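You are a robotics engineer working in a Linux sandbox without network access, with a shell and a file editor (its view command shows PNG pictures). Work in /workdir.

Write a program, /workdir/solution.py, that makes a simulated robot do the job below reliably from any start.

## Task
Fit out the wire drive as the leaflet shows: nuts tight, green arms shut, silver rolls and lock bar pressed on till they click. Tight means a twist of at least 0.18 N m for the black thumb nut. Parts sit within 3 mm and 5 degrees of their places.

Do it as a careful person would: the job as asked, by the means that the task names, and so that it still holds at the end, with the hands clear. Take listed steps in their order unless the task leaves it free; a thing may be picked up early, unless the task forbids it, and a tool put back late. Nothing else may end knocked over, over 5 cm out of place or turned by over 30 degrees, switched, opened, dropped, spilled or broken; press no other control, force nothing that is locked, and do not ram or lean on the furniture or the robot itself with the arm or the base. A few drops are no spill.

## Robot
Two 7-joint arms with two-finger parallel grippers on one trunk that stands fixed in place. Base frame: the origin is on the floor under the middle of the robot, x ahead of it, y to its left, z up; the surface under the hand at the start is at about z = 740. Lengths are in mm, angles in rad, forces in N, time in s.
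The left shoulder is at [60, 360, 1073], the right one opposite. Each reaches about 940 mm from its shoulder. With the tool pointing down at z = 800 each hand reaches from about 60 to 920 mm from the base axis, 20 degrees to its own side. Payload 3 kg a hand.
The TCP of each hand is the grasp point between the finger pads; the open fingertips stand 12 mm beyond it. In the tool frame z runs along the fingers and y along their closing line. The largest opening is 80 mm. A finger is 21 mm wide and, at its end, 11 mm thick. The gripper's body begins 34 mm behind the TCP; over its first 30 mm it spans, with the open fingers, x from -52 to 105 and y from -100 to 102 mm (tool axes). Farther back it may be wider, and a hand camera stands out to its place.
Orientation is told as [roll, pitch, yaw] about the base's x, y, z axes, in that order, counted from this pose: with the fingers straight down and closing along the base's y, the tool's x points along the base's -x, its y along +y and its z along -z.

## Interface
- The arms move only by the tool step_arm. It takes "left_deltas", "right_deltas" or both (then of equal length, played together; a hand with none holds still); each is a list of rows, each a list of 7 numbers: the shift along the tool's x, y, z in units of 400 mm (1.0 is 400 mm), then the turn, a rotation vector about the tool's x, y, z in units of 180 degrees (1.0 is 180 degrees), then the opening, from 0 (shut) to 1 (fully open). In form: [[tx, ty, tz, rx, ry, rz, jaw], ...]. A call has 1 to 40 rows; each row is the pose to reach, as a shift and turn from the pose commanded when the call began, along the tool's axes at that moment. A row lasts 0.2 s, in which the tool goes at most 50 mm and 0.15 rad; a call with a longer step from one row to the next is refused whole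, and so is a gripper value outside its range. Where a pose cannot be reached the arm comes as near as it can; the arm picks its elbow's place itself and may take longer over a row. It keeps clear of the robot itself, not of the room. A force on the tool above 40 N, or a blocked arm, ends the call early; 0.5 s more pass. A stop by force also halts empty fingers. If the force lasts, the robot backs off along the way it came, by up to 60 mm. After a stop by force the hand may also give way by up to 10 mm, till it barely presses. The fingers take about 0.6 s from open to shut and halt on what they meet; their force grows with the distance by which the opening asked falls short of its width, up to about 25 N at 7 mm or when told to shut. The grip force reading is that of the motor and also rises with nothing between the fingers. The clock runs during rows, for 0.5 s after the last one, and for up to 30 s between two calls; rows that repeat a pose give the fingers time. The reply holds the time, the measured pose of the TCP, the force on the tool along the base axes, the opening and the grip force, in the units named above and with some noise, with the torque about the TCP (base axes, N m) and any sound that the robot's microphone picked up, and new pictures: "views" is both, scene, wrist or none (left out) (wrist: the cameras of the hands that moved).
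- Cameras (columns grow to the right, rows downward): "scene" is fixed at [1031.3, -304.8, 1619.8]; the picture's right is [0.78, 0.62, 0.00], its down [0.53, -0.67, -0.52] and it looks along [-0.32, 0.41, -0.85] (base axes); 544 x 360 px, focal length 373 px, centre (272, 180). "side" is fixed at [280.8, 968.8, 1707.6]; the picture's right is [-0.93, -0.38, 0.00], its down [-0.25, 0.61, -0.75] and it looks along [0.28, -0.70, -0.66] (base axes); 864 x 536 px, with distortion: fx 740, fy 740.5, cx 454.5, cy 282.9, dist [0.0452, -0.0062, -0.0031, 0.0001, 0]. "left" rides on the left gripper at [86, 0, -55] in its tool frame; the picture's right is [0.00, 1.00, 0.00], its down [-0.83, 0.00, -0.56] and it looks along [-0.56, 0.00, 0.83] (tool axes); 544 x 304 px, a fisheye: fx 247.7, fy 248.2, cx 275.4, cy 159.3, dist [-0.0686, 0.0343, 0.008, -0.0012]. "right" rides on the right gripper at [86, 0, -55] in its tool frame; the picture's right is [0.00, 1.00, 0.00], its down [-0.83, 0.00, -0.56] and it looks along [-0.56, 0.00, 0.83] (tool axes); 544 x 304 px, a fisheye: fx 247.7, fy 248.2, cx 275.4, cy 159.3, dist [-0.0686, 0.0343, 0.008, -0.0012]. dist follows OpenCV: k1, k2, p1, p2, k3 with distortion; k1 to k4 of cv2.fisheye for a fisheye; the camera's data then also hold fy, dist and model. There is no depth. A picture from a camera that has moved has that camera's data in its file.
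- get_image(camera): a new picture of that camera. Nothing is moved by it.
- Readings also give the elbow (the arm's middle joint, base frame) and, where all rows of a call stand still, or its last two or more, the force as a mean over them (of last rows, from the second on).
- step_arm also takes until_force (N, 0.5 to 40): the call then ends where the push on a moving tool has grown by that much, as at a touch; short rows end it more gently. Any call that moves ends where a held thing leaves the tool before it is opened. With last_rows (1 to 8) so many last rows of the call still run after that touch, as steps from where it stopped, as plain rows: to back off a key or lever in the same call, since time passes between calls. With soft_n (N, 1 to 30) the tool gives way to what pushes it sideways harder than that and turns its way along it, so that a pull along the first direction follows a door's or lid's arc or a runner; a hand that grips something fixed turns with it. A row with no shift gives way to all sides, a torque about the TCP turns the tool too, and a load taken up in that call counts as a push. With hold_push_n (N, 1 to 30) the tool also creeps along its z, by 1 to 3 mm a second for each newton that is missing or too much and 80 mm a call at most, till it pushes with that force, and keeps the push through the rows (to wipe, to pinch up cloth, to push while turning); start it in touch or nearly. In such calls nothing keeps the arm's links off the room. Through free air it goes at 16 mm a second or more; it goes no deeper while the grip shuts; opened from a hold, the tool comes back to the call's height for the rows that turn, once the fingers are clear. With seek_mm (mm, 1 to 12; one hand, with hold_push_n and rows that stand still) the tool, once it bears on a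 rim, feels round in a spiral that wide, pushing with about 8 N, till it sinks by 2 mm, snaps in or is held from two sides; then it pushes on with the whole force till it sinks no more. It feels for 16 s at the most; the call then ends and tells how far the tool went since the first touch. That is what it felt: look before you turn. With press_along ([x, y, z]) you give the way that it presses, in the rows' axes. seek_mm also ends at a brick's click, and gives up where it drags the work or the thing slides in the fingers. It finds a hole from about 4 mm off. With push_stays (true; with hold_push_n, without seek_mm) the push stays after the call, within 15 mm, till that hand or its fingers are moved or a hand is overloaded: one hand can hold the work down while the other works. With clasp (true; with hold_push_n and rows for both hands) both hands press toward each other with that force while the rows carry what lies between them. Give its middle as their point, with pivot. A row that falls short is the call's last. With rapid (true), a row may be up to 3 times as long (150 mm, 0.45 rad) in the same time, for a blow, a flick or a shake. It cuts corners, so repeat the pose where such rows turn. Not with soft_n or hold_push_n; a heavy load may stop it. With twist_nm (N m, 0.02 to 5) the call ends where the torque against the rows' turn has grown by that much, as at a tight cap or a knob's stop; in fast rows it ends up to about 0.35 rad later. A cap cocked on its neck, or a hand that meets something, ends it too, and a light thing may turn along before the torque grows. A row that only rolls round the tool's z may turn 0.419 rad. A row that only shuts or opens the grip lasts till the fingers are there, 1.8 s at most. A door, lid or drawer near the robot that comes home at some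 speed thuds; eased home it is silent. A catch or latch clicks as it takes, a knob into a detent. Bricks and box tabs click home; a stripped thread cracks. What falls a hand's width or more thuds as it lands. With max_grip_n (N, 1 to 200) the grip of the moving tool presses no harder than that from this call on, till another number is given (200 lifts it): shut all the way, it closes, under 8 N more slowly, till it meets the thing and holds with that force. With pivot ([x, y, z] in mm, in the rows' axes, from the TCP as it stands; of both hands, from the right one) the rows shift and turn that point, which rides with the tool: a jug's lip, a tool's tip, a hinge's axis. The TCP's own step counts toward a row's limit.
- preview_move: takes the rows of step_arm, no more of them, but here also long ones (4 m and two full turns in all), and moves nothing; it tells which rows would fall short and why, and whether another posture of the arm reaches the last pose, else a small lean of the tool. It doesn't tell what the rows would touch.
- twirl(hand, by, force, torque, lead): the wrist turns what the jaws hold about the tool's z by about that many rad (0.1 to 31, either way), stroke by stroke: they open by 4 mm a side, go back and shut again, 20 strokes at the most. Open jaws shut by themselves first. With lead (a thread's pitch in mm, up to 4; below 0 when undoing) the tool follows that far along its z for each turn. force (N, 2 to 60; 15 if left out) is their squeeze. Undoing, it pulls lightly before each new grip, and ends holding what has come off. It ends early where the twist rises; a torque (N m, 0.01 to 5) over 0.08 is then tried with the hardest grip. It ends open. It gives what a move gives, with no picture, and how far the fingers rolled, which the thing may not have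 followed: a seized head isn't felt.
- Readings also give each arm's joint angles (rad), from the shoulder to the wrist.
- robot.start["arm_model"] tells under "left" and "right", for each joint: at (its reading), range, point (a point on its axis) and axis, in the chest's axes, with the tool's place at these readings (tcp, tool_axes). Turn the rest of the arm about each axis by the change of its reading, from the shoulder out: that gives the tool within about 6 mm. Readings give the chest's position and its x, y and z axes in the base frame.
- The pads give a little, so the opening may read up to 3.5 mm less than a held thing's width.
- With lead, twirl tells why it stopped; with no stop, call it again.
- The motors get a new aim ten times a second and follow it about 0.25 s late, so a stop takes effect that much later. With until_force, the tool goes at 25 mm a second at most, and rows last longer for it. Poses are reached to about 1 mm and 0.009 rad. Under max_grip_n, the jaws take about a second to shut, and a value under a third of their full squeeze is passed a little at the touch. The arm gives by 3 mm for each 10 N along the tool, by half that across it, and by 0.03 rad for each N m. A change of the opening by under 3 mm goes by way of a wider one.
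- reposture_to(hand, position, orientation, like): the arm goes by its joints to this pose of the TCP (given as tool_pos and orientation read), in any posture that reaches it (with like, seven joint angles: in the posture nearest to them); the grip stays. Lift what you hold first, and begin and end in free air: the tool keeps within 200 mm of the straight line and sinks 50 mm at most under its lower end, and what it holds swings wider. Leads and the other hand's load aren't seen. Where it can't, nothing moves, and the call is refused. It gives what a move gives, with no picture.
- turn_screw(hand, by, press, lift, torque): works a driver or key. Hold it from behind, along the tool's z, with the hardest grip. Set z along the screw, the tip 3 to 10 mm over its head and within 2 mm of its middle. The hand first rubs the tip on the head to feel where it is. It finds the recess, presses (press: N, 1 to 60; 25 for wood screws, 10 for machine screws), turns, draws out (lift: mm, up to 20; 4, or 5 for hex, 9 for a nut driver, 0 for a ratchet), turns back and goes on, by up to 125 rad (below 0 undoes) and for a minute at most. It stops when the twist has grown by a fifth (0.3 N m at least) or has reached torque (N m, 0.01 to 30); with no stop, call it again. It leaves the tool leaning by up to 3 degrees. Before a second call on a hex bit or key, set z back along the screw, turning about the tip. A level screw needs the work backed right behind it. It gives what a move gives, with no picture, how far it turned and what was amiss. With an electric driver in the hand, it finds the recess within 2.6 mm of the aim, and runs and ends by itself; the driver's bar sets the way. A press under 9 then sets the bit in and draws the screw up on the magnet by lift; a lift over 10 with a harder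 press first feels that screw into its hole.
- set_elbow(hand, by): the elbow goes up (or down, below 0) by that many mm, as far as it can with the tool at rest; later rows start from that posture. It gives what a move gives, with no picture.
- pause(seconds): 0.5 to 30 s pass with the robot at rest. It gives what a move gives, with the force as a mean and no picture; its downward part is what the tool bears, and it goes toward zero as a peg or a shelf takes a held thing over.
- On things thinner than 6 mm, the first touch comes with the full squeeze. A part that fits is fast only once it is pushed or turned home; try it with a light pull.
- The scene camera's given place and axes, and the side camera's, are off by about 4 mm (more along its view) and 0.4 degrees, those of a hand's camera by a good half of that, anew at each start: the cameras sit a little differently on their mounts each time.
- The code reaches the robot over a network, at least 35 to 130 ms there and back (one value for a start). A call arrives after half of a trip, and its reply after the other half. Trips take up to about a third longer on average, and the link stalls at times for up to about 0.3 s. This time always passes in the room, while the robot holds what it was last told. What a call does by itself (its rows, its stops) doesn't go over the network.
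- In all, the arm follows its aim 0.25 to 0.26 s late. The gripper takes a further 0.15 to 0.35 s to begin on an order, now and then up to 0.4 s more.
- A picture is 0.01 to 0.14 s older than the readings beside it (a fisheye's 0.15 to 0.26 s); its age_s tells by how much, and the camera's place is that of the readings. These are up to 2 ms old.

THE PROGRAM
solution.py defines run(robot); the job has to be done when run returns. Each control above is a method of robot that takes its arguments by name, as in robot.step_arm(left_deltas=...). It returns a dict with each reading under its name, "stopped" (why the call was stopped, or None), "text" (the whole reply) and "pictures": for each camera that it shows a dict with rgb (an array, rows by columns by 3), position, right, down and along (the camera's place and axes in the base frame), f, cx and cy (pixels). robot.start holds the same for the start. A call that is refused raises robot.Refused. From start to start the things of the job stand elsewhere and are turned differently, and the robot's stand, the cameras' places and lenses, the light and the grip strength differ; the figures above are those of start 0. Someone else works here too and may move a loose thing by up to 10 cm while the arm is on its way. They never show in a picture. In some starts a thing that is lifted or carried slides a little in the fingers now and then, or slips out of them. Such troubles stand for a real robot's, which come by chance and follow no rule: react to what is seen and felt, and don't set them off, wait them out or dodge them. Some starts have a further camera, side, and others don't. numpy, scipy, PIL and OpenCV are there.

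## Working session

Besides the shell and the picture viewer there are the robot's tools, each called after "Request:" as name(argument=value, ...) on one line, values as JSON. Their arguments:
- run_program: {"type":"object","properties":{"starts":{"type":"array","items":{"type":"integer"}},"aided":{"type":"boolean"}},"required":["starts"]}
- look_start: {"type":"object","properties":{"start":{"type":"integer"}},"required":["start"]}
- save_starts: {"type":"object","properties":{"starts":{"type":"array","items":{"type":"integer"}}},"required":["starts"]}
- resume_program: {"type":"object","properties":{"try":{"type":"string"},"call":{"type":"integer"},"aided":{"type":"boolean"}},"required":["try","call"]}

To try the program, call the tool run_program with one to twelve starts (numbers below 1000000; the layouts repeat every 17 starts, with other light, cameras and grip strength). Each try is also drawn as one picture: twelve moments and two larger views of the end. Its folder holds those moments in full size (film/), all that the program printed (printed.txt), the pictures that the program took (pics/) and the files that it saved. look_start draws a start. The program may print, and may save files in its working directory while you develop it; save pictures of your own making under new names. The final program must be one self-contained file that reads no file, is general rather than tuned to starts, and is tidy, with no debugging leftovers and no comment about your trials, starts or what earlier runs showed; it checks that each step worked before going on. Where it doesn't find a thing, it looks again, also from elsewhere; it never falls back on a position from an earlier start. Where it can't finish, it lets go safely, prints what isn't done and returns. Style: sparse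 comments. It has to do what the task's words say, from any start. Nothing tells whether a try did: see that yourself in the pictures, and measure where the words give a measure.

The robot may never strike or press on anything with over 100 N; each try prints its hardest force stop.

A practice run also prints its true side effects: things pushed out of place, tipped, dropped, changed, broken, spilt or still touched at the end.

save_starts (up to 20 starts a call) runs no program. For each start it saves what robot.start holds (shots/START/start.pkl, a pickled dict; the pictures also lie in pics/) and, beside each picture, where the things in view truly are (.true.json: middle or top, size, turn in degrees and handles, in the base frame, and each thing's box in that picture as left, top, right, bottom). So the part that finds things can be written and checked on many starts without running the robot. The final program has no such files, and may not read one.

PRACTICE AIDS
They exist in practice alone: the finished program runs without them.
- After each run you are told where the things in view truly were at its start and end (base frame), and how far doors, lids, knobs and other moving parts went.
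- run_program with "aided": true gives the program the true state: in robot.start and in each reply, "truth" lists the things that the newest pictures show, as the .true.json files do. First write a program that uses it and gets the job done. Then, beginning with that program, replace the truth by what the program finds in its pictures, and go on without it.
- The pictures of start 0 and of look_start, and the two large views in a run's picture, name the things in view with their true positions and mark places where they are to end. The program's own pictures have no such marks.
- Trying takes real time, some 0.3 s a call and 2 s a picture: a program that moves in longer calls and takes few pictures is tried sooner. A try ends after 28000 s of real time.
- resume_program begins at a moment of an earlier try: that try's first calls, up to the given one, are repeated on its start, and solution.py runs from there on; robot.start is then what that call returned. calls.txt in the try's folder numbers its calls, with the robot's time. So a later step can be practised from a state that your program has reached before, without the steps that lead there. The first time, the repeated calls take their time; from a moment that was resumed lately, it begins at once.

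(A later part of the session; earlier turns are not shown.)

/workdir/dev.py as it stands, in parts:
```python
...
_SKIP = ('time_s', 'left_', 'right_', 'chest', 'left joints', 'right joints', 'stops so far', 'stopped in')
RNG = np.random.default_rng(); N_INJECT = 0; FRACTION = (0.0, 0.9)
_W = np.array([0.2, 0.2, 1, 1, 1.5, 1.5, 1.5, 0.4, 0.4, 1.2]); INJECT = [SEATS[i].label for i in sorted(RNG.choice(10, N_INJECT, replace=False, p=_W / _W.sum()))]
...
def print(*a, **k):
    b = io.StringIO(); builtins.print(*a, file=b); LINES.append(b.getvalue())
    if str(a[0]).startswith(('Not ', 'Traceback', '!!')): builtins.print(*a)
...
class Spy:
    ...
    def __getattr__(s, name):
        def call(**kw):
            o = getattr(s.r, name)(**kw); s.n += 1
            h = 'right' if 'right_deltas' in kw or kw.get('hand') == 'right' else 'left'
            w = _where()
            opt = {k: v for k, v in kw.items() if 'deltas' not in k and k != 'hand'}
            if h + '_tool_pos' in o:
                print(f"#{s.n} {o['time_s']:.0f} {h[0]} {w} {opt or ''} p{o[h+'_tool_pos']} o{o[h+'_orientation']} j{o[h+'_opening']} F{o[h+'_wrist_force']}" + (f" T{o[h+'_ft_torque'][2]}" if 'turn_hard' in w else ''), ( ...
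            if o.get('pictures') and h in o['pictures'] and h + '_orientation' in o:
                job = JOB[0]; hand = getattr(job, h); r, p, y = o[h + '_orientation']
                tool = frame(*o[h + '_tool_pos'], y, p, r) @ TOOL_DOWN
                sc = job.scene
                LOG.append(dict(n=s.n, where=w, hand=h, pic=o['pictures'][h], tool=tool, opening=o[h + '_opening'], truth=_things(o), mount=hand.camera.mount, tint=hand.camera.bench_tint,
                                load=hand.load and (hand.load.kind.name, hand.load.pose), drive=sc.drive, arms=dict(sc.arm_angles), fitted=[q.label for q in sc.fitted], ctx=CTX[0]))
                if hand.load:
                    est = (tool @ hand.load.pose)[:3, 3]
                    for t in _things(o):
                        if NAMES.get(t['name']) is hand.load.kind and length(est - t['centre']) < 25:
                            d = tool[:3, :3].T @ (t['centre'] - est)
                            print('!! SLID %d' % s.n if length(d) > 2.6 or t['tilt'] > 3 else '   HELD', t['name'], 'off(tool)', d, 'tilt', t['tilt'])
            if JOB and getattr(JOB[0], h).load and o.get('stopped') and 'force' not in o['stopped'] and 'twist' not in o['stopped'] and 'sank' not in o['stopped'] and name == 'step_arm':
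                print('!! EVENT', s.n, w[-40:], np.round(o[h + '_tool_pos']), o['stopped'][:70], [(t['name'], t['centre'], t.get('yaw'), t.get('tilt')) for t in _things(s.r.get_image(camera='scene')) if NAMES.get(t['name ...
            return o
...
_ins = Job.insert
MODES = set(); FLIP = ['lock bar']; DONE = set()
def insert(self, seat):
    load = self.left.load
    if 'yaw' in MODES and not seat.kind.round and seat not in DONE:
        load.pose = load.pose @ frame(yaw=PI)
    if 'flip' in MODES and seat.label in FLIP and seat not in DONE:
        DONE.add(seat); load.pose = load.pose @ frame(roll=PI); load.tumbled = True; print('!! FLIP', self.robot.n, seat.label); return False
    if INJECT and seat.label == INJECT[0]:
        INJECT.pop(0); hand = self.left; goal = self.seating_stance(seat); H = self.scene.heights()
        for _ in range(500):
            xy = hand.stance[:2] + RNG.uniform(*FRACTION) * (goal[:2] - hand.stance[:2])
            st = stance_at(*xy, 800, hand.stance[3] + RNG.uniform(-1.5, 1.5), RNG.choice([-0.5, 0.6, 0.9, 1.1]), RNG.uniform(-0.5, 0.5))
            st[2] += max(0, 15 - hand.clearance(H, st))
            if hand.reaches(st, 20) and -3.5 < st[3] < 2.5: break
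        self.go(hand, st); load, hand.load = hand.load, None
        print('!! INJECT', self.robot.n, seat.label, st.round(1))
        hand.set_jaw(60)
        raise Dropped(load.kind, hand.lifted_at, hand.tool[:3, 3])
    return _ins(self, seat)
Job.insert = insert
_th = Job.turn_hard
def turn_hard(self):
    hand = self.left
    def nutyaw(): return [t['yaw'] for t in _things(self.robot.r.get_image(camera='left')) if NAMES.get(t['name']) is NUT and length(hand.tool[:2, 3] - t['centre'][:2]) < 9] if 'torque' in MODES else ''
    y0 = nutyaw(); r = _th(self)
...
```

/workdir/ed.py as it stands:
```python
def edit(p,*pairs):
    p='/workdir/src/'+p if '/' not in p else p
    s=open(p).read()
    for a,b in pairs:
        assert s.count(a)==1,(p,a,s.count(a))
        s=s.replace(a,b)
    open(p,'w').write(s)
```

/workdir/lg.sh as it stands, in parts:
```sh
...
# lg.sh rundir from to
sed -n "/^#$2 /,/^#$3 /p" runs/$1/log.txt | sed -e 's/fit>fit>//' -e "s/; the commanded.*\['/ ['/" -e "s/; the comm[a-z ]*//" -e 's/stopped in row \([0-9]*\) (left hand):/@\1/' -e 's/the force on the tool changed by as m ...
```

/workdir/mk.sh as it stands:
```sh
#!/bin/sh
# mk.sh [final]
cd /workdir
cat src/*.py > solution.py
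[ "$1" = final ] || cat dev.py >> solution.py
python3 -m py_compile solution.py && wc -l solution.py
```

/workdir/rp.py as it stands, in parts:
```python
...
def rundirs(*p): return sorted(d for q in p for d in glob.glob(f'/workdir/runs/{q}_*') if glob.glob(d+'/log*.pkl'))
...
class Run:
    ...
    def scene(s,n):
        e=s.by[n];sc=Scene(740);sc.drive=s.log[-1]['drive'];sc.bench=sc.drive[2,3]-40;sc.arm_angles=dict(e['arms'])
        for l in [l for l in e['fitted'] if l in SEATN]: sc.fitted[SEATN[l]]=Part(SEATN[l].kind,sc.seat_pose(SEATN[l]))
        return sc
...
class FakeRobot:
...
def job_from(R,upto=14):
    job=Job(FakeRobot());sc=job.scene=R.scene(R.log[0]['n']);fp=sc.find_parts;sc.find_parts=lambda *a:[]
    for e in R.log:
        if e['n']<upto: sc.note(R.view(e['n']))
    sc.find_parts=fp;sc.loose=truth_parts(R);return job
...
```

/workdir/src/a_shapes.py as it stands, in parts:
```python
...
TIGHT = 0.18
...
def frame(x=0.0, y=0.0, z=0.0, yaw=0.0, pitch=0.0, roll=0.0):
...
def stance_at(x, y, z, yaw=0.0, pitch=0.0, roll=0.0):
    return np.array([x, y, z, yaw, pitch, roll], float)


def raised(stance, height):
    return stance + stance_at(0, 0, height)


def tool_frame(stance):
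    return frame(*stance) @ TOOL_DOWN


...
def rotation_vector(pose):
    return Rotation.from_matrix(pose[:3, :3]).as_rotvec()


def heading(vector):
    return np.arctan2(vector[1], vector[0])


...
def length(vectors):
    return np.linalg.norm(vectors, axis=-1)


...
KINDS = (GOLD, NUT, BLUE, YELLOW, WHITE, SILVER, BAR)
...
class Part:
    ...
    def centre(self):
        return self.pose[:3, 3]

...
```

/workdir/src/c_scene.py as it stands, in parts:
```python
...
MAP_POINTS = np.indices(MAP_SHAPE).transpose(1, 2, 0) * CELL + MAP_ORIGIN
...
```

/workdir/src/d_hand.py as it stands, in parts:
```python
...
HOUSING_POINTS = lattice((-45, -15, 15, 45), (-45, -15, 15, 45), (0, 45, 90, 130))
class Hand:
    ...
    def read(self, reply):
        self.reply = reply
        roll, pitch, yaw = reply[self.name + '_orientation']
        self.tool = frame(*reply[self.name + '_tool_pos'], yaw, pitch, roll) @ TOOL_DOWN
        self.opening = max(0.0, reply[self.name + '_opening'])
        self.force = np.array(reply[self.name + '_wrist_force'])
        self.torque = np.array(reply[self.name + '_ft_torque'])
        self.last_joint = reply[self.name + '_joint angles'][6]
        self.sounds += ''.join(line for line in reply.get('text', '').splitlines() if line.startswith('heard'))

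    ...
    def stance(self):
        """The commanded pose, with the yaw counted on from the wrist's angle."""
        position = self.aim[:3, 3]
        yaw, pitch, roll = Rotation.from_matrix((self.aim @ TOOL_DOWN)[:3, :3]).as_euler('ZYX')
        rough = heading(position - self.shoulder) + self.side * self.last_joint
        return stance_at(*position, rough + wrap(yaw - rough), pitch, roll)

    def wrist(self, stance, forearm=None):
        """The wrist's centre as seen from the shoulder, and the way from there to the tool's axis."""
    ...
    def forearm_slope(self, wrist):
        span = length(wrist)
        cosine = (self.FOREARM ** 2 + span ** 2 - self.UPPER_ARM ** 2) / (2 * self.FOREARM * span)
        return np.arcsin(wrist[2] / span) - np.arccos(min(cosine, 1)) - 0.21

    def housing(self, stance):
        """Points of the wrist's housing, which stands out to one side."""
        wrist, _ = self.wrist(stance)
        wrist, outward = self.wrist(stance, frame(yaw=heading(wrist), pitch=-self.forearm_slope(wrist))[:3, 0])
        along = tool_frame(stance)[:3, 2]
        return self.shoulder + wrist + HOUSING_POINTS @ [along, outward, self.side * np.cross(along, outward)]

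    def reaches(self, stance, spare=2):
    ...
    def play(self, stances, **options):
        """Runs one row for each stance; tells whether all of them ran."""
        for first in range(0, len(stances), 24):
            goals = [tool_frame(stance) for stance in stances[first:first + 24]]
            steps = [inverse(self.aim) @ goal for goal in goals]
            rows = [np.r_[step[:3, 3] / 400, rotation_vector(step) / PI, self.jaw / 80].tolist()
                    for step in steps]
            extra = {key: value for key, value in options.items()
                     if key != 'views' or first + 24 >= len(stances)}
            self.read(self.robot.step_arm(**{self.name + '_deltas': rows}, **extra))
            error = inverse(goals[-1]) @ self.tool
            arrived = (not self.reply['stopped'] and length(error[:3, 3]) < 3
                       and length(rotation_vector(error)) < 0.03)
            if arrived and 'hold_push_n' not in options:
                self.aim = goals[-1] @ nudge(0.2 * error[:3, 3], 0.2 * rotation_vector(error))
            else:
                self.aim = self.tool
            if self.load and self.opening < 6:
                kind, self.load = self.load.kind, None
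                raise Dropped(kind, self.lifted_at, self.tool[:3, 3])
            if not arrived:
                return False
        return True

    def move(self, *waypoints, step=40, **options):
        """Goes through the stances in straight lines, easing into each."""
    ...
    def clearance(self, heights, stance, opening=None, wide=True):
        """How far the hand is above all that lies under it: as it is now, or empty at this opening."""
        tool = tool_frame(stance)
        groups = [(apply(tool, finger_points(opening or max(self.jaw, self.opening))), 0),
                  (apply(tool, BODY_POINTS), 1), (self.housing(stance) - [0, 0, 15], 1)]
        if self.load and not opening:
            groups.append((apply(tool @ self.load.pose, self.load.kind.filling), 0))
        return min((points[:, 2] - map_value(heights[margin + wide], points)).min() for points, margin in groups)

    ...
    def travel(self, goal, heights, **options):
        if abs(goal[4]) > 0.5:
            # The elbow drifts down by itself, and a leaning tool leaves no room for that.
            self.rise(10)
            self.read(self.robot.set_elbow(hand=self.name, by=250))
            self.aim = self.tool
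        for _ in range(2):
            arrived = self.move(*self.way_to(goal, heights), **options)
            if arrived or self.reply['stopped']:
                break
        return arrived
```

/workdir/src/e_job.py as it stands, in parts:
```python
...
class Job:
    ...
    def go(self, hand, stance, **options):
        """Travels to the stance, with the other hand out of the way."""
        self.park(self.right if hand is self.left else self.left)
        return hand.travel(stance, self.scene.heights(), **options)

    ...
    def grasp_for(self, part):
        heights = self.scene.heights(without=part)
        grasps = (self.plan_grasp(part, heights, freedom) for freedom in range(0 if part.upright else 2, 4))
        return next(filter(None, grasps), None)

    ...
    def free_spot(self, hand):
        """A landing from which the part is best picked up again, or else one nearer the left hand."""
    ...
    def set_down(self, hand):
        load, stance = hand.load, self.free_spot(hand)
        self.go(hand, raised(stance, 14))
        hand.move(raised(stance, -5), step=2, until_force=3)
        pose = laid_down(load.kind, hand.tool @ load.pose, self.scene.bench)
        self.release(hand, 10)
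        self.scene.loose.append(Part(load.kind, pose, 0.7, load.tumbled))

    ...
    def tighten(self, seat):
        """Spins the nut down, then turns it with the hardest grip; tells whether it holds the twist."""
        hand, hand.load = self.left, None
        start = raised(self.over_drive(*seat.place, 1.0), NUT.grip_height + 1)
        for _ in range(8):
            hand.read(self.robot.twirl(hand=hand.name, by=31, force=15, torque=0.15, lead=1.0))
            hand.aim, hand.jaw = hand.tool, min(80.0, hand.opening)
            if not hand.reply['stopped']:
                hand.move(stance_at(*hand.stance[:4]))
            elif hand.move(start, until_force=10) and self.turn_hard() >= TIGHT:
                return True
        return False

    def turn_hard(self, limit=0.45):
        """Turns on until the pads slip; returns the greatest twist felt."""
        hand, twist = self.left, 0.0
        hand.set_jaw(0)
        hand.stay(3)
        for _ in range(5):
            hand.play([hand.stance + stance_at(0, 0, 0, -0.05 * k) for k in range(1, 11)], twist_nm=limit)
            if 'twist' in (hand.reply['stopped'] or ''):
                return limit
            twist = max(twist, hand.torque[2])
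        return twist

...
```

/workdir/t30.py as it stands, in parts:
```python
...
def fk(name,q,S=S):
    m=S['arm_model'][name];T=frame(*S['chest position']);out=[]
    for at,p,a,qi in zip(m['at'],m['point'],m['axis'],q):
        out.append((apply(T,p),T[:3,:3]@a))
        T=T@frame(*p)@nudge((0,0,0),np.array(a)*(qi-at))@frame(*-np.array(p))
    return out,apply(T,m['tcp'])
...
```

```bash
cd /workdir && cat > t32.py <<'E'
from t30 import *
np.set_printoptions(precision=2)
S=pickle.load(open('shots/0/start.pkl','rb'))
job=Job(FakeRobot())
D=pickle.load(open(glob.glob('runs/*217/elbow.pkl')[-1],'rb'))
for name,st,ok,e0,q1,e1,q2,e2,mv,txt in D:
    h=getattr(job,name);P=h.housing(st);pred=P[3::4].mean(0);r=[]
    for q in (q1,q2):
        J,tcp=fk(name,q);end=J[5][0]-h.side*130*J[5][1];r.append((end-pred).round())
    print(name[0],st[[0,1,3,4]],int(ok),'e0',int(e0[2]),'e1',int(e1[2]),'e2',int(e2[2]),'j6 %.1f'%q1[5],'z',int(pred[2]-st[2]),*r,'%.1f'%mv)
print(txt)
E
python3 t32.py; grep -c leant runs/036_start217/log.txt
```

```text
l [692.26 305.83   1.51   1.15] 1 e0 1309 e1 1251 e2 1251 j6 1.4 z 218 [-15.  -0.   3.] [-15.  -0.   4.] 0.3
l [698.7  397.11  -1.79   0.8 ] 1 e0 1306 e1 1297 e2 1297 j6 0.9 z 122 [  4. -20. -20.] [  4. -21. -20.] 0.2
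l [628.26 300.78  -2.42   0.8 ] 1 e0 1340 e1 1347 e2 1347 j6 0.5 z 155 [-26. -28. -39.] [-26. -28. -39.] 0.2
l [637.83 442.48  -0.45  -0.6 ] 1 e0 1334 e1 1340 e2 1340 j6 0.2 z 84 [ 217. -119.  169.] [ 217. -120.  170.] 0.2
l [594.25 332.15  -0.81   1.15] 1 e0 1358 e1 1225 e2 1225 j6 1.9 z 115 [ 0. -5. -8.] [ 0. -5. -8.] 0.1
l [882.36 327.37  -0.48  -0.6 ] 1 e0 1265 e1 1197 e2 1197 j6 0.3 z 214 [-54.   6. -35.] [-54.   6. -35.] 0.2
l [633.25 404.91   0.6    1.  ] 1 e0 1328 e1 1187 e2 1187 j6 2.0 z 217 [-3.  0.  1.] [-3. -0.  1.] 0.3
l [868.85 247.83  -3.19   1.  ] 1 e0 1264 e1 1174 e2 1178 j6 -0.4 z 53 [-41. 105. -71.] [-31.  53. -52.] 0.4
l [582.55 361.43   0.84  -0.6 ] 1 e0 1230 e1 1312 e2 1358 j6 0.1 z 163 [  33. -192.  -80.] [-23. -62. -42.] 0.8
l [822.45 429.77   1.51  -0.9 ] 1 e0 1264 e1 1157 e2 1159 j6 1.0 z 76 [ 21. -26. -30.] [ 21. -25. -29.] 0.2
l [639.22 293.79  -1.7   -0.9 ] 1 e0 1262 e1 1300 e2 1301 j6 1.1 z 244 [-27.  -3.   7.] [-27.  -3.   7.] 0.2
l [722.65 201.46  -2.05   1.  ] 1 e0 1281 e1 1248 e2 1253 j6 1.0 z 91 [  0. -20. -27.] [ -1. -16. -22.] 0.5
l [618.13 358.29  -1.3   -0.9 ] 1 e0 1347 e1 1332 e2 1333 j6 0.9 z 241 [-30. -14.   9.] [-30. -14.   9.] 0.5
l [606.35 264.45   1.11  -0.6 ] 1 e0 1350 e1 1222 e2 1341 j6 0.6 z 150 [  72. -146.  -67.] [ -1. -39. -24.] 0.4
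l [744.13 346.63   1.59   1.  ] 1 e0 1257 e1 1229 e2 1229 j6 1.3 z 241 [-18.  -1.   1.] [-18.  -1.   1.] 0.3
l [653.17 270.95  -1.72   1.  ] 1 e0 1327 e1 1284 e2 1284 j6 1.3 z 110 [ -2.  -6. -12.] [ -2.  -6. -12.] 0.2
l [853.34 349.25   2.08   1.15] 1 e0 1264 e1 1185 e2 1185 j6 0.9 z 227 [-22. -13.  -1.] [-22. -13.   1.] 0.3
l [607.75 322.11  -2.36   1.  ] 1 e0 1347 e1 1351 e2 1351 j6 0.7 z 150 [-22. -12. -37.] [-22. -13. -37.] 0.6
l [762.18 396.27  -1.84   1.15] 1 e0 1263 e1 1233 e2 1238 j6 1.0 z 69 [  1. -12. -27.] [  2. -11. -21.] 0.4
l [633.66 441.24  -1.17   1.  ] 1 e0 1338 e1 1274 e2 1274 j6 1.4 z 115 [  4.  -8. -13.] [  3.  -8. -14.] 0.1
l [709.52 360.38  -1.3    1.  ] 1 e0 1298 e1 1215 e2 1215 j6 1.5 z 98 [  5.  -7. -11.] [  5.  -7. -11.] 0.2
l [682.77 387.05  -0.91   1.15] 1 e0 1311 e1 1148 e2 1148 j6 1.9 z 82 [  4.  -4. -13.] [  4.  -3. -14.] 0.1
r [ 589.53 -311.7     1.36    1.  ] 1 e0 1356 e1 1293 e2 1293 j6 1.3 z 125 [  2.  15. -24.] [  2.  15. -24.] 0.2
r [ 865.   -351.28   -1.73    0.6 ] 1 e0 1260 e1 1127 e2 1127 j6 1.3 z 253 [-0. -0. -0.] [-0. -1. -0.] 0.4
r [ 607.08 -440.72    0.3    -0.6 ] 1 e0 1349 e1 1329 e2 1353 j6 -0.2 z 93 [225.  57. 159.] [242.  25. 165.] 0.5
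r [ 596.56 -243.71    2.49    0.8 ] 1 e0 1351 e1 1357 e2 1357 j6 0.5 z 158 [-28.  24. -38.] [-28.  24. -38.] 0.1
r [ 821.77 -411.26   -2.21    1.15] 1 e0 1262 e1 1222 e2 1222 j6 1.0 z 224 [-18.  16.   3.] [-18.  16.   4.] 0.2
r [ 673.73 -266.08    1.88    0.8 ] 1 e0 1317 e1 1300 e2 1300 j6 0.9 z 126 [  0.  20. -21.] [  1.  21. -20.] 0.6
r [ 734.61 -371.3     2.72   -0.6 ] 1 e0 1277 e1 1146 e2 1146 j6 1.8 z 241 [-5. -2.  1.] [-5. -2.  1.] 0.4
r [ 609.47 -254.11    1.09    0.6 ] 1 e0 1347 e1 1303 e2 1303 j6 1.2 z 178 [  7.  16. -12.] [  7.  16. -12.] 0.5
r [ 702.11 -418.61    1.06    0.6 ] 1 e0 1302 e1 1251 e2 1257 j6 1.2 z 159 [ 19.  19. -18.] [ 12.  13. -13.] 0.8
r [ 747.74 -223.02   -0.28   -0.9 ] 1 e0 1267 e1 1223 e2 1223 j6 -0.2 z 109 [-78. -44. -79.] [13. -2. 14.] 1.9
r [ 591.55 -401.86   -1.26    0.6 ] 1 e0 1345 e1 1313 e2 1326 j6 1.3 z 253 [18.  1. -4.] [1. 2. 0.] 0.5
r [ 603.6  -441.12   -0.37    1.15] 1 e0 1351 e1 1141 e2 1141 j6 2.3 z 182 [ 6.  5. -6.] [ 6.  5. -7.] 0.5
r [ 851.88 -216.35    2.65    1.15] 1 e0 1267 e1 1200 e2 1207 j6 0.5 z 74 [ -9.  12. -29.] [ -9.  12. -29.] 0.9
r [ 920.92 -362.21    0.01   -0.9 ] 1 e0 1249 e1 1152 e2 1152 j6 -0.1 z 49 [68. 37. 88.] [68. 37. 88.] 0.1
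r [ 580.99 -291.46    3.33   -0.9 ] 1 e0 1353 e1 1243 e2 1243 j6 1.8 z 194 [-6. -6.  7.] [-6. -6.  7.] 0.2
r [ 604.63 -219.99    1.99    0.8 ] 1 e0 1344 e1 1328 e2 1328 j6 0.9 z 138 [ -5.  21. -22.] [ -4.  21. -21.] 0.2
r [ 667.66 -323.5     0.41   -0.6 ] 1 e0 1323 e1 1330 e2 1330 j6 0.0 z 88 [208. 108. 160.] [208. 108. 159.] 0.7
r [ 774.81 -253.29   -1.21    1.15] 1 e0 1238 e1 1089 e2 1089 j6 1.8 z 227 [-11.  -4.   0.] [-11.  -4.   0.] 0.2
r [ 637.82 -310.48    0.93    0.8 ] 1 e0 1338 e1 1258 e2 1258 j6 1.6 z 157 [ 4.  7. -8.] [ 4.  7. -8.] 0.2
r [ 775.59 -306.91    2.93    0.6 ] 1 e0 1261 e1 1277 e2 1277 j6 0.2 z 110 [-20.  72. -25.] [-20.  72. -25.] 0.3
r [ 828.87 -408.26    1.45   -0.6 ] 1 e0 1268 e1 1150 e2 1170 j6 1.1 z 257 [-44.  -9. -11.] [-29.  -3.  -6.] 1.2
r [ 718.91 -353.47    2.12    0.8 ] 1 e0 1295 e1 1301 e2 1298 j6 0.7 z 121 [ -4.  26. -24.] [ -4.  26. -24.] 0.2
2
right_gripper_force: 0.2
right_joint angles: [0.262, 0.539, -0.155, 1.927, -1.19, 0.702, -1.021]
right_elbow: [288.3, -313.3, 1298.8]
right hand out of reach, approached as far as the arm can: row 1
chest position: [0.2, -0.1, 1073.0]
chest axes: [[1.0, 0.0, 0.0], [0.0, 1.0, 0.0], [0.0, 0.0, 1.0]]
0
```

```bash
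cd /workdir && cat > t32.py <<'E'
from t30 import *
np.set_printoptions(precision=2)
job=Job(FakeRobot())
D=pickle.load(open(glob.glob('runs/*217/elbow.pkl')[-1],'rb'))
for name,st,ok,e0,q1,e1,q2,e2,mv,txt in D:
    h=getattr(job,name);along=tool_frame(st)[:3,2]
    J,tcp=fk(name,q1);ax=J[5][1];act=J[5][0]+HOUSING_POINTS@[along,np.cross(along,ax),-h.side*ax]
    w,o=h.wrist(st);r=[]
    for it in range(4):
        P=h.shoulder+w+HOUSING_POINTS@[along,o,h.side*np.cross(along,o)];r.append(int(act[:,2].min()-P[:,2].min()))
        f=frame(yaw=heading(w),pitch=-h.forearm_slope(w))[:3,0];w,o=h.wrist(st,f)
    print(name[0],st[[0,1,3,4]],'j6 %.1f pred %.1f'%(q1[5],np.arccos(f@along)),'low',int(act[:,2].min()-st[2]),r)
E
python3 t32.py
```

```text
l [692.26 305.83   1.51   1.15] j6 1.4 pred 1.4 low 94 [18, -3, 0, 0]
l [698.7  397.11  -1.79   0.8 ] j6 0.9 pred 1.0 low 53 [32, -15, -1, -4]
l [628.26 300.78  -2.42   0.8 ] j6 0.5 pred 0.6 low 64 [68, -31, 9, -3]
l [637.83 442.48  -0.45  -0.6 ] j6 0.2 pred 0.3 low 139 [55, 110, -6, 1]
l [594.25 332.15  -0.81   1.15] j6 1.9 pred 1.9 low 51 [46, -6, 0, 0]
l [882.36 327.37  -0.48  -0.6 ] j6 0.3 pred 0.4 low 76 [4, -23, -12, -16]
l [633.25 404.91   0.6    1.  ] j6 2.0 pred 2.0 low 122 [4, 0, 0, 0]
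l [868.85 247.83  -3.19   1.  ] j6 -0.4 pred 0.4 low -69 [-20, -45, -47, -48]
l [582.55 361.43   0.84  -0.6 ] j6 0.1 pred 0.5 low 32 [-2, -74, -40, -53]
l [822.45 429.77   1.51  -0.9 ] j6 1.0 pred 1.3 low 10 [7, -20, -13, -15]
l [639.22 293.79  -1.7   -0.9 ] j6 1.1 pred 1.2 low 125 [16, -2, 0, 0]
l [722.65 201.46  -2.05   1.  ] j6 1.0 pred 1.2 low 19 [36, -20, -5, -9]
l [618.13 358.29  -1.3   -0.9 ] j6 0.9 pred 1.0 low 126 [21, -2, 1, 0]
l [606.35 264.45   1.11  -0.6 ] j6 0.6 pred 0.7 low 35 [-21, -60, -48, -51]
l [744.13 346.63   1.59   1.  ] j6 1.3 pred 1.3 low 109 [14, -4, -1, -1]
l [653.17 270.95  -1.72   1.  ] j6 1.3 pred 1.3 low 45 [53, -9, 4, 1]
l [853.34 349.25   2.08   1.15] j6 0.9 pred 1.0 low 85 [18, -6, 0, -2]
l [607.75 322.11  -2.36   1.  ] j6 0.7 pred 0.8 low 58 [88, -32, 10, 0]
l [762.18 396.27  -1.84   1.15] j6 1.0 pred 1.2 low -1 [45, -21, -3, -7]
l [633.66 441.24  -1.17   1.  ] j6 1.4 pred 1.5 low 48 [46, -10, 0, -2]
l [709.52 360.38  -1.3    1.  ] j6 1.5 pred 1.6 low 37 [37, -8, 0, -1]
l [682.77 387.05  -0.91   1.15] j6 1.9 pred 2.0 low 19 [32, -10, -2, -4]
r [ 589.53 -311.7     1.36    1.  ] j6 1.3 pred 1.4 low 48 [42, -19, -8, -10]
r [ 865.   -351.28   -1.73    0.6 ] j6 1.3 pred 1.2 low 138 [5, 0, 0, 0]
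r [ 607.08 -440.72    0.3    -0.6 ] j6 -0.2 pred 0.4 low 137 [63, 104, 109, 108]
r [ 596.56 -243.71    2.49    0.8 ] j6 0.5 pred 0.6 low 67 [69, -31, 9, -3]
r [ 821.77 -411.26   -2.21    1.15] j6 1.0 pred 1.0 low 90 [23, -4, 1, 0]
r [ 673.73 -266.08    1.88    0.8 ] j6 0.9 pred 1.0 low 55 [31, -16, -4, -6]
r [ 734.61 -371.3     2.72   -0.6 ] j6 1.8 pred 1.8 low 155 [0, -1, -1, -1]
r [ 609.47 -254.11    1.09    0.6 ] j6 1.2 pred 1.3 low 109 [13, -9, -6, -6]
r [ 702.11 -418.61    1.06    0.6 ] j6 1.2 pred 1.3 low 88 [7, -14, -10, -11]
r [ 747.74 -223.02   -0.28   -0.9 ] j6 -0.2 pred 0.4 low -30 [12, -36, -96, -60]
r [ 591.55 -401.86   -1.26    0.6 ] j6 1.3 pred 1.1 low 155 [9, 1, 2, 2]
r [ 603.6  -441.12   -0.37    1.15] j6 2.3 pred 2.2 low 107 [3, 2, 2, 2]
r [ 851.88 -216.35    2.65    1.15] j6 0.5 pred 0.7 low 0 [71, -22, 12, 0]
r [ 920.92 -362.21    0.01   -0.9 ] j6 -0.1 pred 0.1 low 18 [21, 31, 41, 48]
r [ 580.99 -291.46    3.33   -0.9 ] j6 1.8 pred 1.8 low 134 [7, 3, 4, 4]
r [ 604.63 -219.99    1.99    0.8 ] j6 0.9 pred 1.0 low 63 [39, -17, -2, -5]
r [ 667.66 -323.5     0.41   -0.6 ] j6 0.0 pred 0.2 low 136 [67, 105, 106, -6]
r [ 774.81 -253.29   -1.21    1.15] j6 1.8 pred 1.8 low 87 [8, -2, 0, 0]
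r [ 637.82 -310.48    0.93    0.8 ] j6 1.6 pred 1.6 low 90 [24, -7, -3, -3]
r [ 775.59 -306.91    2.93    0.6 ] j6 0.2 pred 0.2 low 41 [5, -26, 11, -23]
r [ 828.87 -408.26    1.45   -0.6 ] j6 1.1 pred 1.2 low 135 [0, -7, -6, -6]
r [ 718.91 -353.47    2.12    0.8 ] j6 0.7 pred 0.8 low 48 [44, -18, 2, -3]
```

```bash
cd /workdir && cat > e.py <<'E'
from ed import edit
edit('d_hand.py',
('''        """Points of the wrist's housing, which stands out to one side."""
        wrist, _ = self.wrist(stance)
        wrist, outward = self.wrist(stance, frame(yaw=heading(wrist), pitch=-self.forearm_slope(wrist))[:3, 0])
        along = tool_frame(stance)[:3, 2]
        return self.shoulder + wrist + HOUSING_POINTS @ [along, outward, self.side * np.cross(along, outward)]
''','''        """Points of the wrist's housing, which stands out to one side; a straight wrist may swing it lower."""
        along = tool_frame(stance)[:3, 2]
        wrist, _ = self.wrist(stance)
        for _ in range(3):
            forearm = frame(yaw=heading(wrist), pitch=-self.forearm_slope(wrist))[:3, 0]
            wrist, outward = self.wrist(stance, forearm)
        axes = [along, outward, self.side * np.cross(along, outward)]
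        swing = 12 + 150 * max(0.7 - np.arccos(forearm @ along), 0) * length(along[:2])
        return self.shoulder + wrist + HOUSING_POINTS @ axes - [0, 0, swing]
'''),
("(self.housing(stance) - [0, 0, 15], 1)]","(self.housing(stance), 1)]"))
E
python3 e.py; cat > t33.py <<'E'
from rp import *
import os
seen=set()
for d in rundirs('033','028','027','026','024','023','022','021','020','019','018')[::-1]:
    k=int(d.split('start')[1])%17
    if k in seen or k%2!=int(sys.argv[1]): continue
    R=Run(d)
    if not R.log or R.log[0]['n']>3 or not R.log[0]['truth']: continue
    seen.add(k)
    R.log=[e for e in R.log if e['n']<16]
    job=job_from(R,16);sc=job.scene
    for p in sorted(sc.loose,key=lambda p:KINDS.index(p.kind)):
        if length(p.centre[:2]-job.left.shoulder[:2])<760 and p.centre[1]>0: continue
        t=time.time();g=job.grasp_for(p);t=time.time()-t
        hs=Hand.housing;Hand.housing=lambda s,st:np.array([[500,0,2000.]]);g0=job.grasp_for(p);Hand.housing=hs
        if g and g.final: continue
        same=g and g0 and np.allclose(g.stance,g0.stance)
        if same and abs(g.stance[4])<.3: continue
        print(k,p.kind.name,p.centre[:2],g and (g.hand.name[0],g.stance[3:],round(g.cost,2),int(g.hand.housing(g.stance)[:,2].min())),'same' if same else g0 and ('was',g0.hand.name[0],g0.stance[3:],round(g0.cost,2),int(g0.hand.housing(g0.stance)[:,2].min())),'%.1fs'%t,flush=True)
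print(sorted(seen))
E
export OMP_NUM_THREADS=1 OPENBLAS_NUM_THREADS=1; (python3 t33.py 0 > o0.txt 2>&1 & python3 t33.py 1 > o1.txt 2>&1; wait); cat o0.txt o1.txt
```

```text
0 thumb nut [898. 238.] ('l', array([-0.17, -0.35,  0.  ]), np.float64(1.37), 852) same 1.0s
16 yellow guide [944. 286.] ('l', array([-1.03, -0.56,  0.45]), np.float64(2.25), 772) ('was', 'l', array([-2.6 ,  0.8 ,  0.15]), np.float64(2.18), 711) 1.3s
2 yellow guide [911. 292.] ('l', array([-0.47, -0.35,  0.15]), np.float64(1.69), 852) same 0.9s
10 lock bar [ 898. -193.] ('r', array([ 0.91, -0.56,  0.  ]), np.float64(3.26), 851) same 3.7s
[0, 2, 4, 6, 8, 10, 12, 14, 16]
7 lock bar [ 907. -193.] ('r', array([ 0.96, -0.56,  0.  ]), np.float64(2.04), 862) same 1.4s
13 yellow guide [939. 241.] ('l', array([2.48, 1.1 , 0.  ]), np.float64(3.28), 820) same 1.9s
9 lock bar [ 883. -206.] ('r', array([-0.74, -0.56,  0.  ]), np.float64(1.98), 805) same 1.5s
[1, 3, 5, 7, 9, 11, 13, 15]
```

```bash
cd /workdir && for r in 033_start217 033_start218 033_start221 033_start228; do echo $r; grep -h "tighten" runs/$r/log.txt | grep "torque\|turn_hard" | grep -v "set_jaw\|>stay" | sed -e 's/fit>fit>//' -e 's/turn_hard>//' -e 's/p\[.*\] F\[[^]]*\]//' -e "s/{'by.*0}//" | cut -c1-230 | head -17; grep -h TWIST runs/$r/log.txt | head -5; done
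```

```text
033_start217
#68 293 l tighten  p[694.5, 85.9, 821.8] o[-0.005, -0.007, 2.091] j42.5 F[-0.5, -0.7, -0.2]  ['fingers rolled: 18.326', 'strokes: 7']
#70 355 l tighten  p[694.5, 85.8, 820.2] o[-0.009, 0.002, 2.088] j42.2 F[0.4, 0.0, -0.6]  ['fingers rolled: 15.708', 'strokes: 6']
#72 390 l tighten  p[694.7, 85.6, 820.7] o[-0.005, 0.01, -0.759] j41.7 F[-0.2, -0.1, 1.1] the twist at the wrist rose to the torque asked for ['fingers rolled: 3.665', 'strokes: 4', 'stopped: the twist at the wrist rose to the tor
#76 402 l tighten>turn_hard {'twist_nm': 0.45} p[695.4, 86.4, 819.6] o[0.0, 0.002, 0.513] j26.9 F[0.9, -0.3, -1.0] T0.28  
#77 405 l tighten>turn_hard {'twist_nm': 0.45} p[694.5, 86.2, 819.4] o[0.0, 0.0, 0.002] j27.1 F[-0.9, 0.5, 0.6] T0.1  
#78 408 l tighten>turn_hard {'twist_nm': 0.45} p[694.5, 86.2, 819.5] o[0.0, 0.0, -0.503] j26.9 F[0.4, -2.0, -0.9] T0.15  
#79 411 l tighten>turn_hard {'twist_nm': 0.45} p[694.6, 86.1, 819.5] o[0.0, 0.0, -0.993] j26.8 F[-2.6, -2.5, 0.1] T0.18  
#80 414 l tighten>turn_hard {'twist_nm': 0.45} p[694.5, 86.3, 819.6] o[0.0, 0.004, -1.494] j27.1 F[-1.7, -1.0, -0.1] T0.31  
#169 884 l tighten  p[694.0, 14.3, 822.0] o[-0.005, -0.009, 2.08] j41.9 F[0.3, -0.3, -0.7]  ['fingers rolled: 18.326', 'strokes: 7']
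#171 945 l tighten  p[694.2, 14.3, 820.0] o[-0.009, 0.002, 2.075] j41.9 F[0.3, -0.5, 0.0]  ['fingers rolled: 15.708', 'strokes: 6']
#173 980 l tighten  p[694.9, 13.7, 819.4] o[-0.005, 0.009, -0.675] j42.2 F[-0.7, -0.9, 0.4] the twist at the wrist rose to the torque asked for ['fingers rolled: 3.648', 'strokes: 4', 'stopped: the twist at the wrist rose to the t
#177 990 l tighten>turn_hard {'twist_nm': 0.45} p[694.3, 14.1, 819.9] o[0.0, 0.002, 0.506] j27.0 F[-2.1, -0.6, 1.7] T0.09  
#178 994 l tighten>turn_hard {'twist_nm': 0.45} p[694.3, 14.2, 819.9] o[0.0, -0.001, 0.017] j27.0 F[-1.6, -0.4, -0.2] T0.23  
#179 997 l tighten>turn_hard {'twist_nm': 0.45} p[694.5, 14.2, 819.9] o[0.0, -0.003, -0.49] j26.9 F[-0.1, 0.3, 0.6] T0.2  
#180 1000 l tighten>turn_hard {'twist_nm': 0.45} p[694.1, 14.6, 819.7] o[0.0, 0.0, -0.988] j27.2 F[-0.6, -0.5, 3.5] T0.13  
#181 1003 l tighten>turn_hard {'twist_nm': 0.45} p[694.4, 14.7, 819.7] o[0.0, 0.003, -1.487] j27.0 F[-0.4, 0.3, 1.0] T0.15  
!! TWIST 0.31 grip 20.1 [-119.0] [-136.0] 
!! TWIST 0.23 grip 20.0 [43.0] [35.0] 
033_start218
#52 231 l tighten  p[694.2, 86.6, 822.4] o[-0.003, 0.009, 2.081] j42.7 F[-0.1, 0.3, 0.1]  ['fingers rolled: 18.326', 'strokes: 7']
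#54 296 l tighten  p[694.3, 86.0, 820.5] o[-0.009, 0.01, 2.082] j42.2 F[-0.1, -0.4, -0.3]  ['fingers rolled: 15.708', 'strokes: 6']
#56 333 l tighten  p[695.1, 85.5, 820.4] o[-0.004, 0.002, -0.78] j42.2 F[-0.7, 0.9, -0.2] the twist at the wrist rose to the torque asked for ['fingers rolled: 3.665', 'strokes: 4', 'stopped: the twist at the wrist rose to the tor
#60 342 l tighten>turn_hard {'twist_nm': 0.45} p[694.9, 86.4, 819.6] o[0.0, 0.002, 0.67] j26.8 F[2.3, -1.2, 0.1] T-0.3 stopped in row 8 (left hand): the torque grew by the amount asked; the commanded pose is now the measured one 
#61 344 l tighten>turn_hard {'twist_nm': 0.45} p[694.8, 86.3, 819.6] o[0.0, 0.002, 0.632] j26.8 F[-1.0, 2.7, 1.8] T-0.21 stopped in row 3 (left hand): the torque grew by the amount asked; the commanded pose is now the measured one
#62 345 l tighten>turn_hard {'twist_nm': 0.45} p[695.0, 86.4, 819.5] o[0.0, 0.001, 0.598] j26.8 F[-0.7, 1.1, 0.0] T-0.19 stopped in row 3 (left hand): the torque grew by the amount asked; the commanded pose is now the measured one
#63 346 l tighten>turn_hard {'twist_nm': 0.45} p[695.2, 86.3, 819.7] o[0.0, 0.002, 0.573] j26.8 F[1.9, -0.2, -0.8] T-0.22 stopped in row 3 (left hand): the torque grew by the amount asked; the commanded pose is now the measured on
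#64 347 l tighten>turn_hard {'twist_nm': 0.45} p[695.3, 86.4, 819.7] o[0.0, 0.002, 0.55] j26.8 F[2.0, -0.3, 0.9] T-0.28 stopped in row 3 (left hand): the torque grew by the amount asked; the commanded pose is now the measured one 
#65 396 l tighten  p[695.0, 85.1, 822.8] o[-0.005, 0.004, -1.012] j41.8 F[0.1, 0.1, 0.7] the twist at the wrist rose to the torque asked for ['fingers rolled: 7.871', 'strokes: 6', 'stopped: the twist at the wrist rose to the torq
#69 404 l tighten>turn_hard {'twist_nm': 0.45} p[694.8, 86.5, 820.3] o[0.0, 0.002, 0.918] j26.6 F[-1.6, 1.1, 1.1] T-0.27 stopped in row 3 (left hand): the torque grew by the amount asked; the commanded pose is now the measured one
#70 405 l tighten>turn_hard {'twist_nm': 0.45} p[694.7, 86.4, 820.3] o[0.0, 0.002, 0.895] j26.6 F[-2.3, 0.9, 1.0] T-0.12 stopped in row 3 (left hand): the torque grew by the amount asked; the commanded pose is now the measured one
#71 406 l tighten>turn_hard {'twist_nm': 0.45} p[694.8, 86.4, 820.3] o[0.0, 0.002, 0.878] j26.6 F[-2.0, 0.6, 2.2] T-0.06 stopped in row 2 (left hand): the torque grew by the amount asked; the commanded pose is now the measured one
#72 407 l tighten>turn_hard {'twist_nm': 0.45} p[694.6, 86.3, 820.2] o[0.0, 0.002, 0.862] j26.5 F[0.9, -1.0, 0.3] T-0.11 stopped in row 2 (left hand): the torque grew by the amount asked; the commanded pose is now the measured one
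#73 408 l tighten>turn_hard {'twist_nm': 0.45} p[694.6, 86.2, 820.2] o[0.0, 0.002, 0.834] j26.5 F[-1.2, 0.4, 0.5] T-0.02 stopped in row 3 (left hand): the torque grew by the amount asked; the commanded pose is now the measured one
#74 420 l tighten  p[694.8, 86.5, 820.0] o[0.009, 0.005, 0.829] j42.3 F[0.3, 0.1, -0.1] the twist at the wrist rose to the torque asked for ['fingers rolled: 0.017', 'strokes: 2', 'stopped: the twist at the wrist rose to the torqu
#78 425 l tighten>turn_hard {'twist_nm': 0.45} p[695.0, 86.7, 819.7] o[0.003, -0.002, 0.904] j26.8 F[-0.8, -1.0, -0.4] T0.0 stopped in row 3 (left hand): the torque grew by the amount asked; the commanded pose is now the measured 
#79 426 l tighten>turn_hard {'twist_nm': 0.45} p[695.2, 86.9, 819.7] o[0.002, -0.003, 0.874] j26.8 F[1.2, -0.7, 1.2] T-0.26 stopped in row 3 (left hand): the torque grew by the amount asked; the commanded pose is now the measured 
!! TWIST 0.0 grip 36.0 [-143.0] [-158.0] 
!! TWIST 0.0 grip 36.0 [-157.0] [-159.0] 
!! TWIST 0.0 grip 35.1 [-159.0] [-159.0] 
!! TWIST 0.0 grip 35.4 [-159.0] [-160.0] 
!! TWIST 0.0 grip 36.1 [-160.0] [-160.0] 
033_start221
#64 276 l tighten  p[694.5, 85.9, 822.3] o[-0.005, 0.004, 2.091] j42.1 F[0.5, 0.1, -0.5]  ['fingers rolled: 18.326', 'strokes: 7']
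#66 340 l tighten  p[694.6, 86.1, 819.2] o[0.0, -0.004, 2.085] j42.4 F[0.5, 0.5, -0.5]  ['fingers rolled: 15.708', 'strokes: 6']
#68 377 l tighten  p[694.5, 86.2, 818.7] o[-0.003, -0.002, -0.625] j42.1 F[-0.4, -0.4, -0.2] the twist at the wrist rose to the torque asked for ['fingers rolled: 3.648', 'strokes: 4', 'stopped: the twist at the wrist rose to the 
#72 387 l tighten>turn_hard {'twist_nm': 0.45} p[694.6, 85.9, 819.8] o[0.0, 0.0, 0.757] j26.7 F[1.1, -0.8, 0.3] T-0.03 stopped in row 6 (left hand): the torque grew by the amount asked; the commanded pose is now the measured one 
#73 388 l tighten>turn_hard {'twist_nm': 0.45} p[694.7, 86.0, 819.8] o[0.0, 0.0, 0.733] j26.8 F[2.2, -0.9, -0.5] T-0.15 stopped in row 3 (left hand): the torque grew by the amount asked; the commanded pose is now the measured one 
#74 391 l tighten>turn_hard {'twist_nm': 0.45} p[694.5, 85.9, 819.7] o[0.0, -0.002, 0.33] j26.6 F[1.4, -0.2, 0.5] T-0.18 stopped in row 9 (left hand): the torque grew by the amount asked; the commanded pose is now the measured one
#75 394 l tighten>turn_hard {'twist_nm': 0.45} p[694.6, 85.9, 819.6] o[0.0, -0.002, -0.015] j26.9 F[-0.7, 1.5, -0.5] T-0.11 stopped in row 8 (left hand): the torque grew by the amount asked; the commanded pose is now the measured 
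#76 395 l tighten>turn_hard {'twist_nm': 0.45} p[694.7, 85.9, 819.6] o[0.0, -0.002, -0.04] j26.9 F[-1.2, 0.0, 1.5] T-0.11 stopped in row 3 (left hand): the torque grew by the amount asked; the commanded pose is now the measured on
#77 431 l tighten  p[694.5, 86.2, 820.5] o[0.0, 0.004, -1.063] j42.2 F[-0.1, 0.2, 0.1] the twist at the wrist rose to the torque asked for ['fingers rolled: 5.149', 'strokes: 5', 'stopped: the twist at the wrist rose to the torque
#81 442 l tighten>turn_hard {'twist_nm': 0.45} p[694.1, 85.8, 819.8] o[0.0, 0.002, 0.508] j26.9 F[-2.5, 0.1, -0.3] T0.26  
#82 446 l tighten>turn_hard {'twist_nm': 0.45} p[694.0, 86.0, 819.9] o[0.0, 0.002, 0.009] j26.6 F[-0.2, -0.8, 0.2] T0.19  
#83 449 l tighten>turn_hard {'twist_nm': 0.45} p[694.2, 86.1, 819.9] o[0.0, 0.002, -0.485] j26.6 F[0.1, 1.5, -0.1] T0.44  
#84 453 l tighten>turn_hard {'twist_nm': 0.45} p[694.5, 85.8, 820.0] o[0.0, 0.0, -0.991] j27.0 F[0.6, -0.2, 0.1] T0.27  
#85 456 l tighten>turn_hard {'twist_nm': 0.45} p[694.4, 85.6, 820.0] o[0.0, 0.002, -1.492] j26.6 F[1.4, -0.5, -1.0] T0.24  
#106 570 l tighten  p[694.4, 14.3, 822.7] o[-0.005, 0.011, 2.084] j42.4 F[-0.3, -0.5, -0.6]  ['fingers rolled: 18.326', 'strokes: 7']
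#108 635 l tighten  p[694.8, 13.6, 820.4] o[-0.007, 0.004, 2.077] j42.4 F[-0.1, 0.2, -0.4]  ['fingers rolled: 15.708', 'strokes: 6']
#110 672 l tighten  p[694.4, 14.0, 819.7] o[0.0, 0.002, -0.798] j43.3 F[-0.2, 0.4, -0.2] the twist at the wrist rose to the torque asked for ['fingers rolled: 3.648', 'strokes: 4', 'stopped: the twist at the wrist rose to the torq
!! TWIST 0.0 grip 37.2 [-135.0] [-146.0] 
!! TWIST 0.44 grip 36.6 [-146.0] [-149.0] 
!! TWIST 0.13 grip 36.7 [124.0] [107.0] 
!! TWIST 0.01 grip 36.9 [107.0] [106.0] 
!! TWIST 0.0 grip 36.9 [106.0] [105.0] 
033_start228
#70 333 l tighten  p[694.6, 85.8, 826.1] o[-0.007, -0.007, 2.07] j42.0 F[0.6, 0.1, 0.5]  ['fingers rolled: 18.326', 'strokes: 7']
#72 401 l tighten  p[694.2, 85.9, 823.6] o[-0.007, 0.005, 2.07] j42.0 F[0.0, 0.4, -0.6]  ['fingers rolled: 15.708', 'strokes: 6']
#74 438 l tighten  p[694.5, 86.0, 822.7] o[-0.004, 0.007, -0.726] j42.1 F[0.3, 0.5, 0.4] the twist at the wrist rose to the torque asked for ['fingers rolled: 3.648', 'strokes: 4', 'stopped: the twist at the wrist rose to the torq
#78 448 l tighten>turn_hard {'twist_nm': 0.45} p[694.7, 86.4, 820.0] o[0.0, 0.003, 0.778] j26.7 F[2.2, -1.2, 0.4] T-0.32 stopped in row 6 (left hand): the torque grew by the amount asked; the commanded pose is now the measured one
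#79 449 l tighten>turn_hard {'twist_nm': 0.45} p[694.7, 86.4, 820.0] o[0.0, 0.003, 0.763] j26.7 F[2.8, -1.9, 0.0] T-0.34 stopped in row 2 (left hand): the torque grew by the amount asked; the commanded pose is now the measured one
#80 450 l tighten>turn_hard {'twist_nm': 0.45} p[694.8, 86.5, 819.9] o[0.0, 0.004, 0.744] j26.7 F[0.1, 1.1, -0.3] T-0.28 stopped in row 2 (left hand): the torque grew by the amount asked; the commanded pose is now the measured one
#81 451 l tighten>turn_hard {'twist_nm': 0.45} p[694.9, 86.6, 819.9] o[0.0, 0.001, 0.721] j26.7 F[-1.5, 1.0, 1.6] T-0.28 stopped in row 3 (left hand): the torque grew by the amount asked; the commanded pose is now the measured one
#82 452 l tighten>turn_hard {'twist_nm': 0.45} p[694.9, 86.6, 819.9] o[0.0, 0.003, 0.705] j26.7 F[-1.4, 0.9, 0.2] T-0.25 stopped in row 3 (left hand): the torque grew by the amount asked; the commanded pose is now the measured one
#83 464 l tighten  p[694.5, 86.1, 819.6] o[-0.007, 0.002, 0.703] j42.0 F[0.3, 1.4, 0.1] the twist at the wrist rose to the torque asked for ['fingers rolled: 0.017', 'strokes: 2', 'stopped: the twist at the wrist rose to the torqu
#87 471 l tighten>turn_hard {'twist_nm': 0.45} p[694.8, 86.3, 819.7] o[0.0, 0.0, 0.674] j26.8 F[-0.7, 0.6, 2.0] T-0.1 stopped in row 8 (left hand): the torque grew by the amount asked; the commanded pose is now the measured one 
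#88 472 l tighten>turn_hard {'twist_nm': 0.45} p[694.8, 86.3, 819.7] o[0.0, 0.0, 0.66] j26.8 F[-0.8, 0.6, 0.9] T-0.08 stopped in row 2 (left hand): the torque grew by the amount asked; the commanded pose is now the measured one 
#89 473 l tighten>turn_hard {'twist_nm': 0.45} p[694.8, 86.3, 819.7] o[0.0, 0.0, 0.648] j26.8 F[0.3, 0.0, 0.6] T-0.04 stopped in row 2 (left hand): the torque grew by the amount asked; the commanded pose is now the measured one 
#90 474 l tighten>turn_hard {'twist_nm': 0.45} p[694.9, 86.3, 819.7] o[0.0, -0.002, 0.635] j26.8 F[-0.7, 1.0, 1.1] T-0.08 stopped in row 2 (left hand): the torque grew by the amount asked; the commanded pose is now the measured on
#91 475 l tighten>turn_hard {'twist_nm': 0.45} p[694.9, 86.3, 819.7] o[0.0, -0.002, 0.626] j26.8 F[-0.2, -0.1, -0.3] T-0.09 stopped in row 2 (left hand): the torque grew by the amount asked; the commanded pose is now the measured 
#92 487 l tighten  p[694.7, 85.9, 819.6] o[0.0, -0.002, 0.633] j41.9 F[0.9, 0.1, -0.6] the twist at the wrist rose to the torque asked for ['fingers rolled: 0.0', 'strokes: 2', 'stopped: the twist at the wrist rose to the torque a
#96 495 l tighten>turn_hard {'twist_nm': 0.45} p[694.9, 86.0, 820.0] o[0.0, -0.002, 0.517] j27.0 F[1.0, -1.4, 0.1] T0.37  
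#97 498 l tighten>turn_hard {'twist_nm': 0.45} p[695.0, 85.9, 819.8] o[0.0, -0.003, 0.014] j26.6 F[0.7, 1.1, -0.1] T0.33  
!! TWIST 0.0 grip 39.9 [-136.0] [-150.0] 
!! TWIST 0.0 grip 39.9 [-150.0] [-151.0] 
!! TWIST 0.47 grip 40.0 [-151.0] [-155.0] 
!! TWIST 0.45 grip 40.5 [-166.0] [166.0] 
```

```bash
cd /workdir && cat > e.py <<'E'
from ed import edit
edit('d_hand.py',
("        self.reply = reply\n","        self.reply, self.stopped = reply, reply['stopped'] or ''\n"),
('''            arrived = (not self.reply['stopped'] and length(error[:3, 3]) < 3
                       and length(rotation_vector(error)) < 0.03)
''','''            arrived = not self.stopped and length(error[:3, 3]) < 3 and length(rotation_vector(error)) < 0.03
'''),
("if arrived or self.reply['stopped']:","if arrived or self.stopped:"))
edit('e_job.py',
('''        load, stance = hand.load, self.free_spot(hand)
        self.go(hand, raised(stance, 14))
        hand.move(raised(stance, -5), step=2, until_force=3)
''','''        load = hand.load
        for _ in range(3):
            stance = self.free_spot(hand)
            self.go(hand, raised(stance, 14))
            if 'blocked' not in hand.stopped:
                hand.move(raised(stance, -5), step=2, until_force=3)
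            if 'blocked' not in hand.stopped:
                break
            self.scene.free &= length(MAP_POINTS - stance[:2]) > 60
'''),
('''        for _ in range(8):
            hand.read(self.robot.twirl''','''        twists = []
        for _ in range(10):
            hand.read(self.robot.twirl'''),
('''            if not hand.reply['stopped']:
                hand.move(stance_at(*hand.stance[:4]))
            elif hand.move(start, until_force=10) and self.turn_hard() >= TIGHT:
                return True
''','''            if not hand.stopped:
                hand.move(stance_at(*hand.stance[:4]))
            elif hand.move(start, until_force=10):
                twists.append(self.turn_hard())
                if max(twists) >= (2 * TIGHT if len(twists) < 3 else TIGHT):
                    return True
'''),
("if 'twist' in (hand.reply['stopped'] or ''):","if 'torque grew' in hand.stopped:"))
edit('./dev.py',
("'twist' not in o['stopped']","'twist' not in o['stopped'] and 'torque grew' not in o['stopped']"),
("""            if o.get('pictures') and h in""","""            if 'leant' in o.get('text', ''): print('!! LEANT', s.n, w[-40:], [l for l in o['text'].split('\\n') if 'leant' in l], o.get(h + '_joint angles'))
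            if o.get('pictures') and h in"""),
("F{o[h+'_wrist_force']}\"","F{o[h+'_wrist_force']} E{o[h+'_elbow'][2]:.0f}\""),
("N_INJECT = 0","N_INJECT = 2"),("MODES = set()","MODES = {'torque'}"))
E
python3 e.py; ./mk.sh
```

```text
1829 solution.py
```

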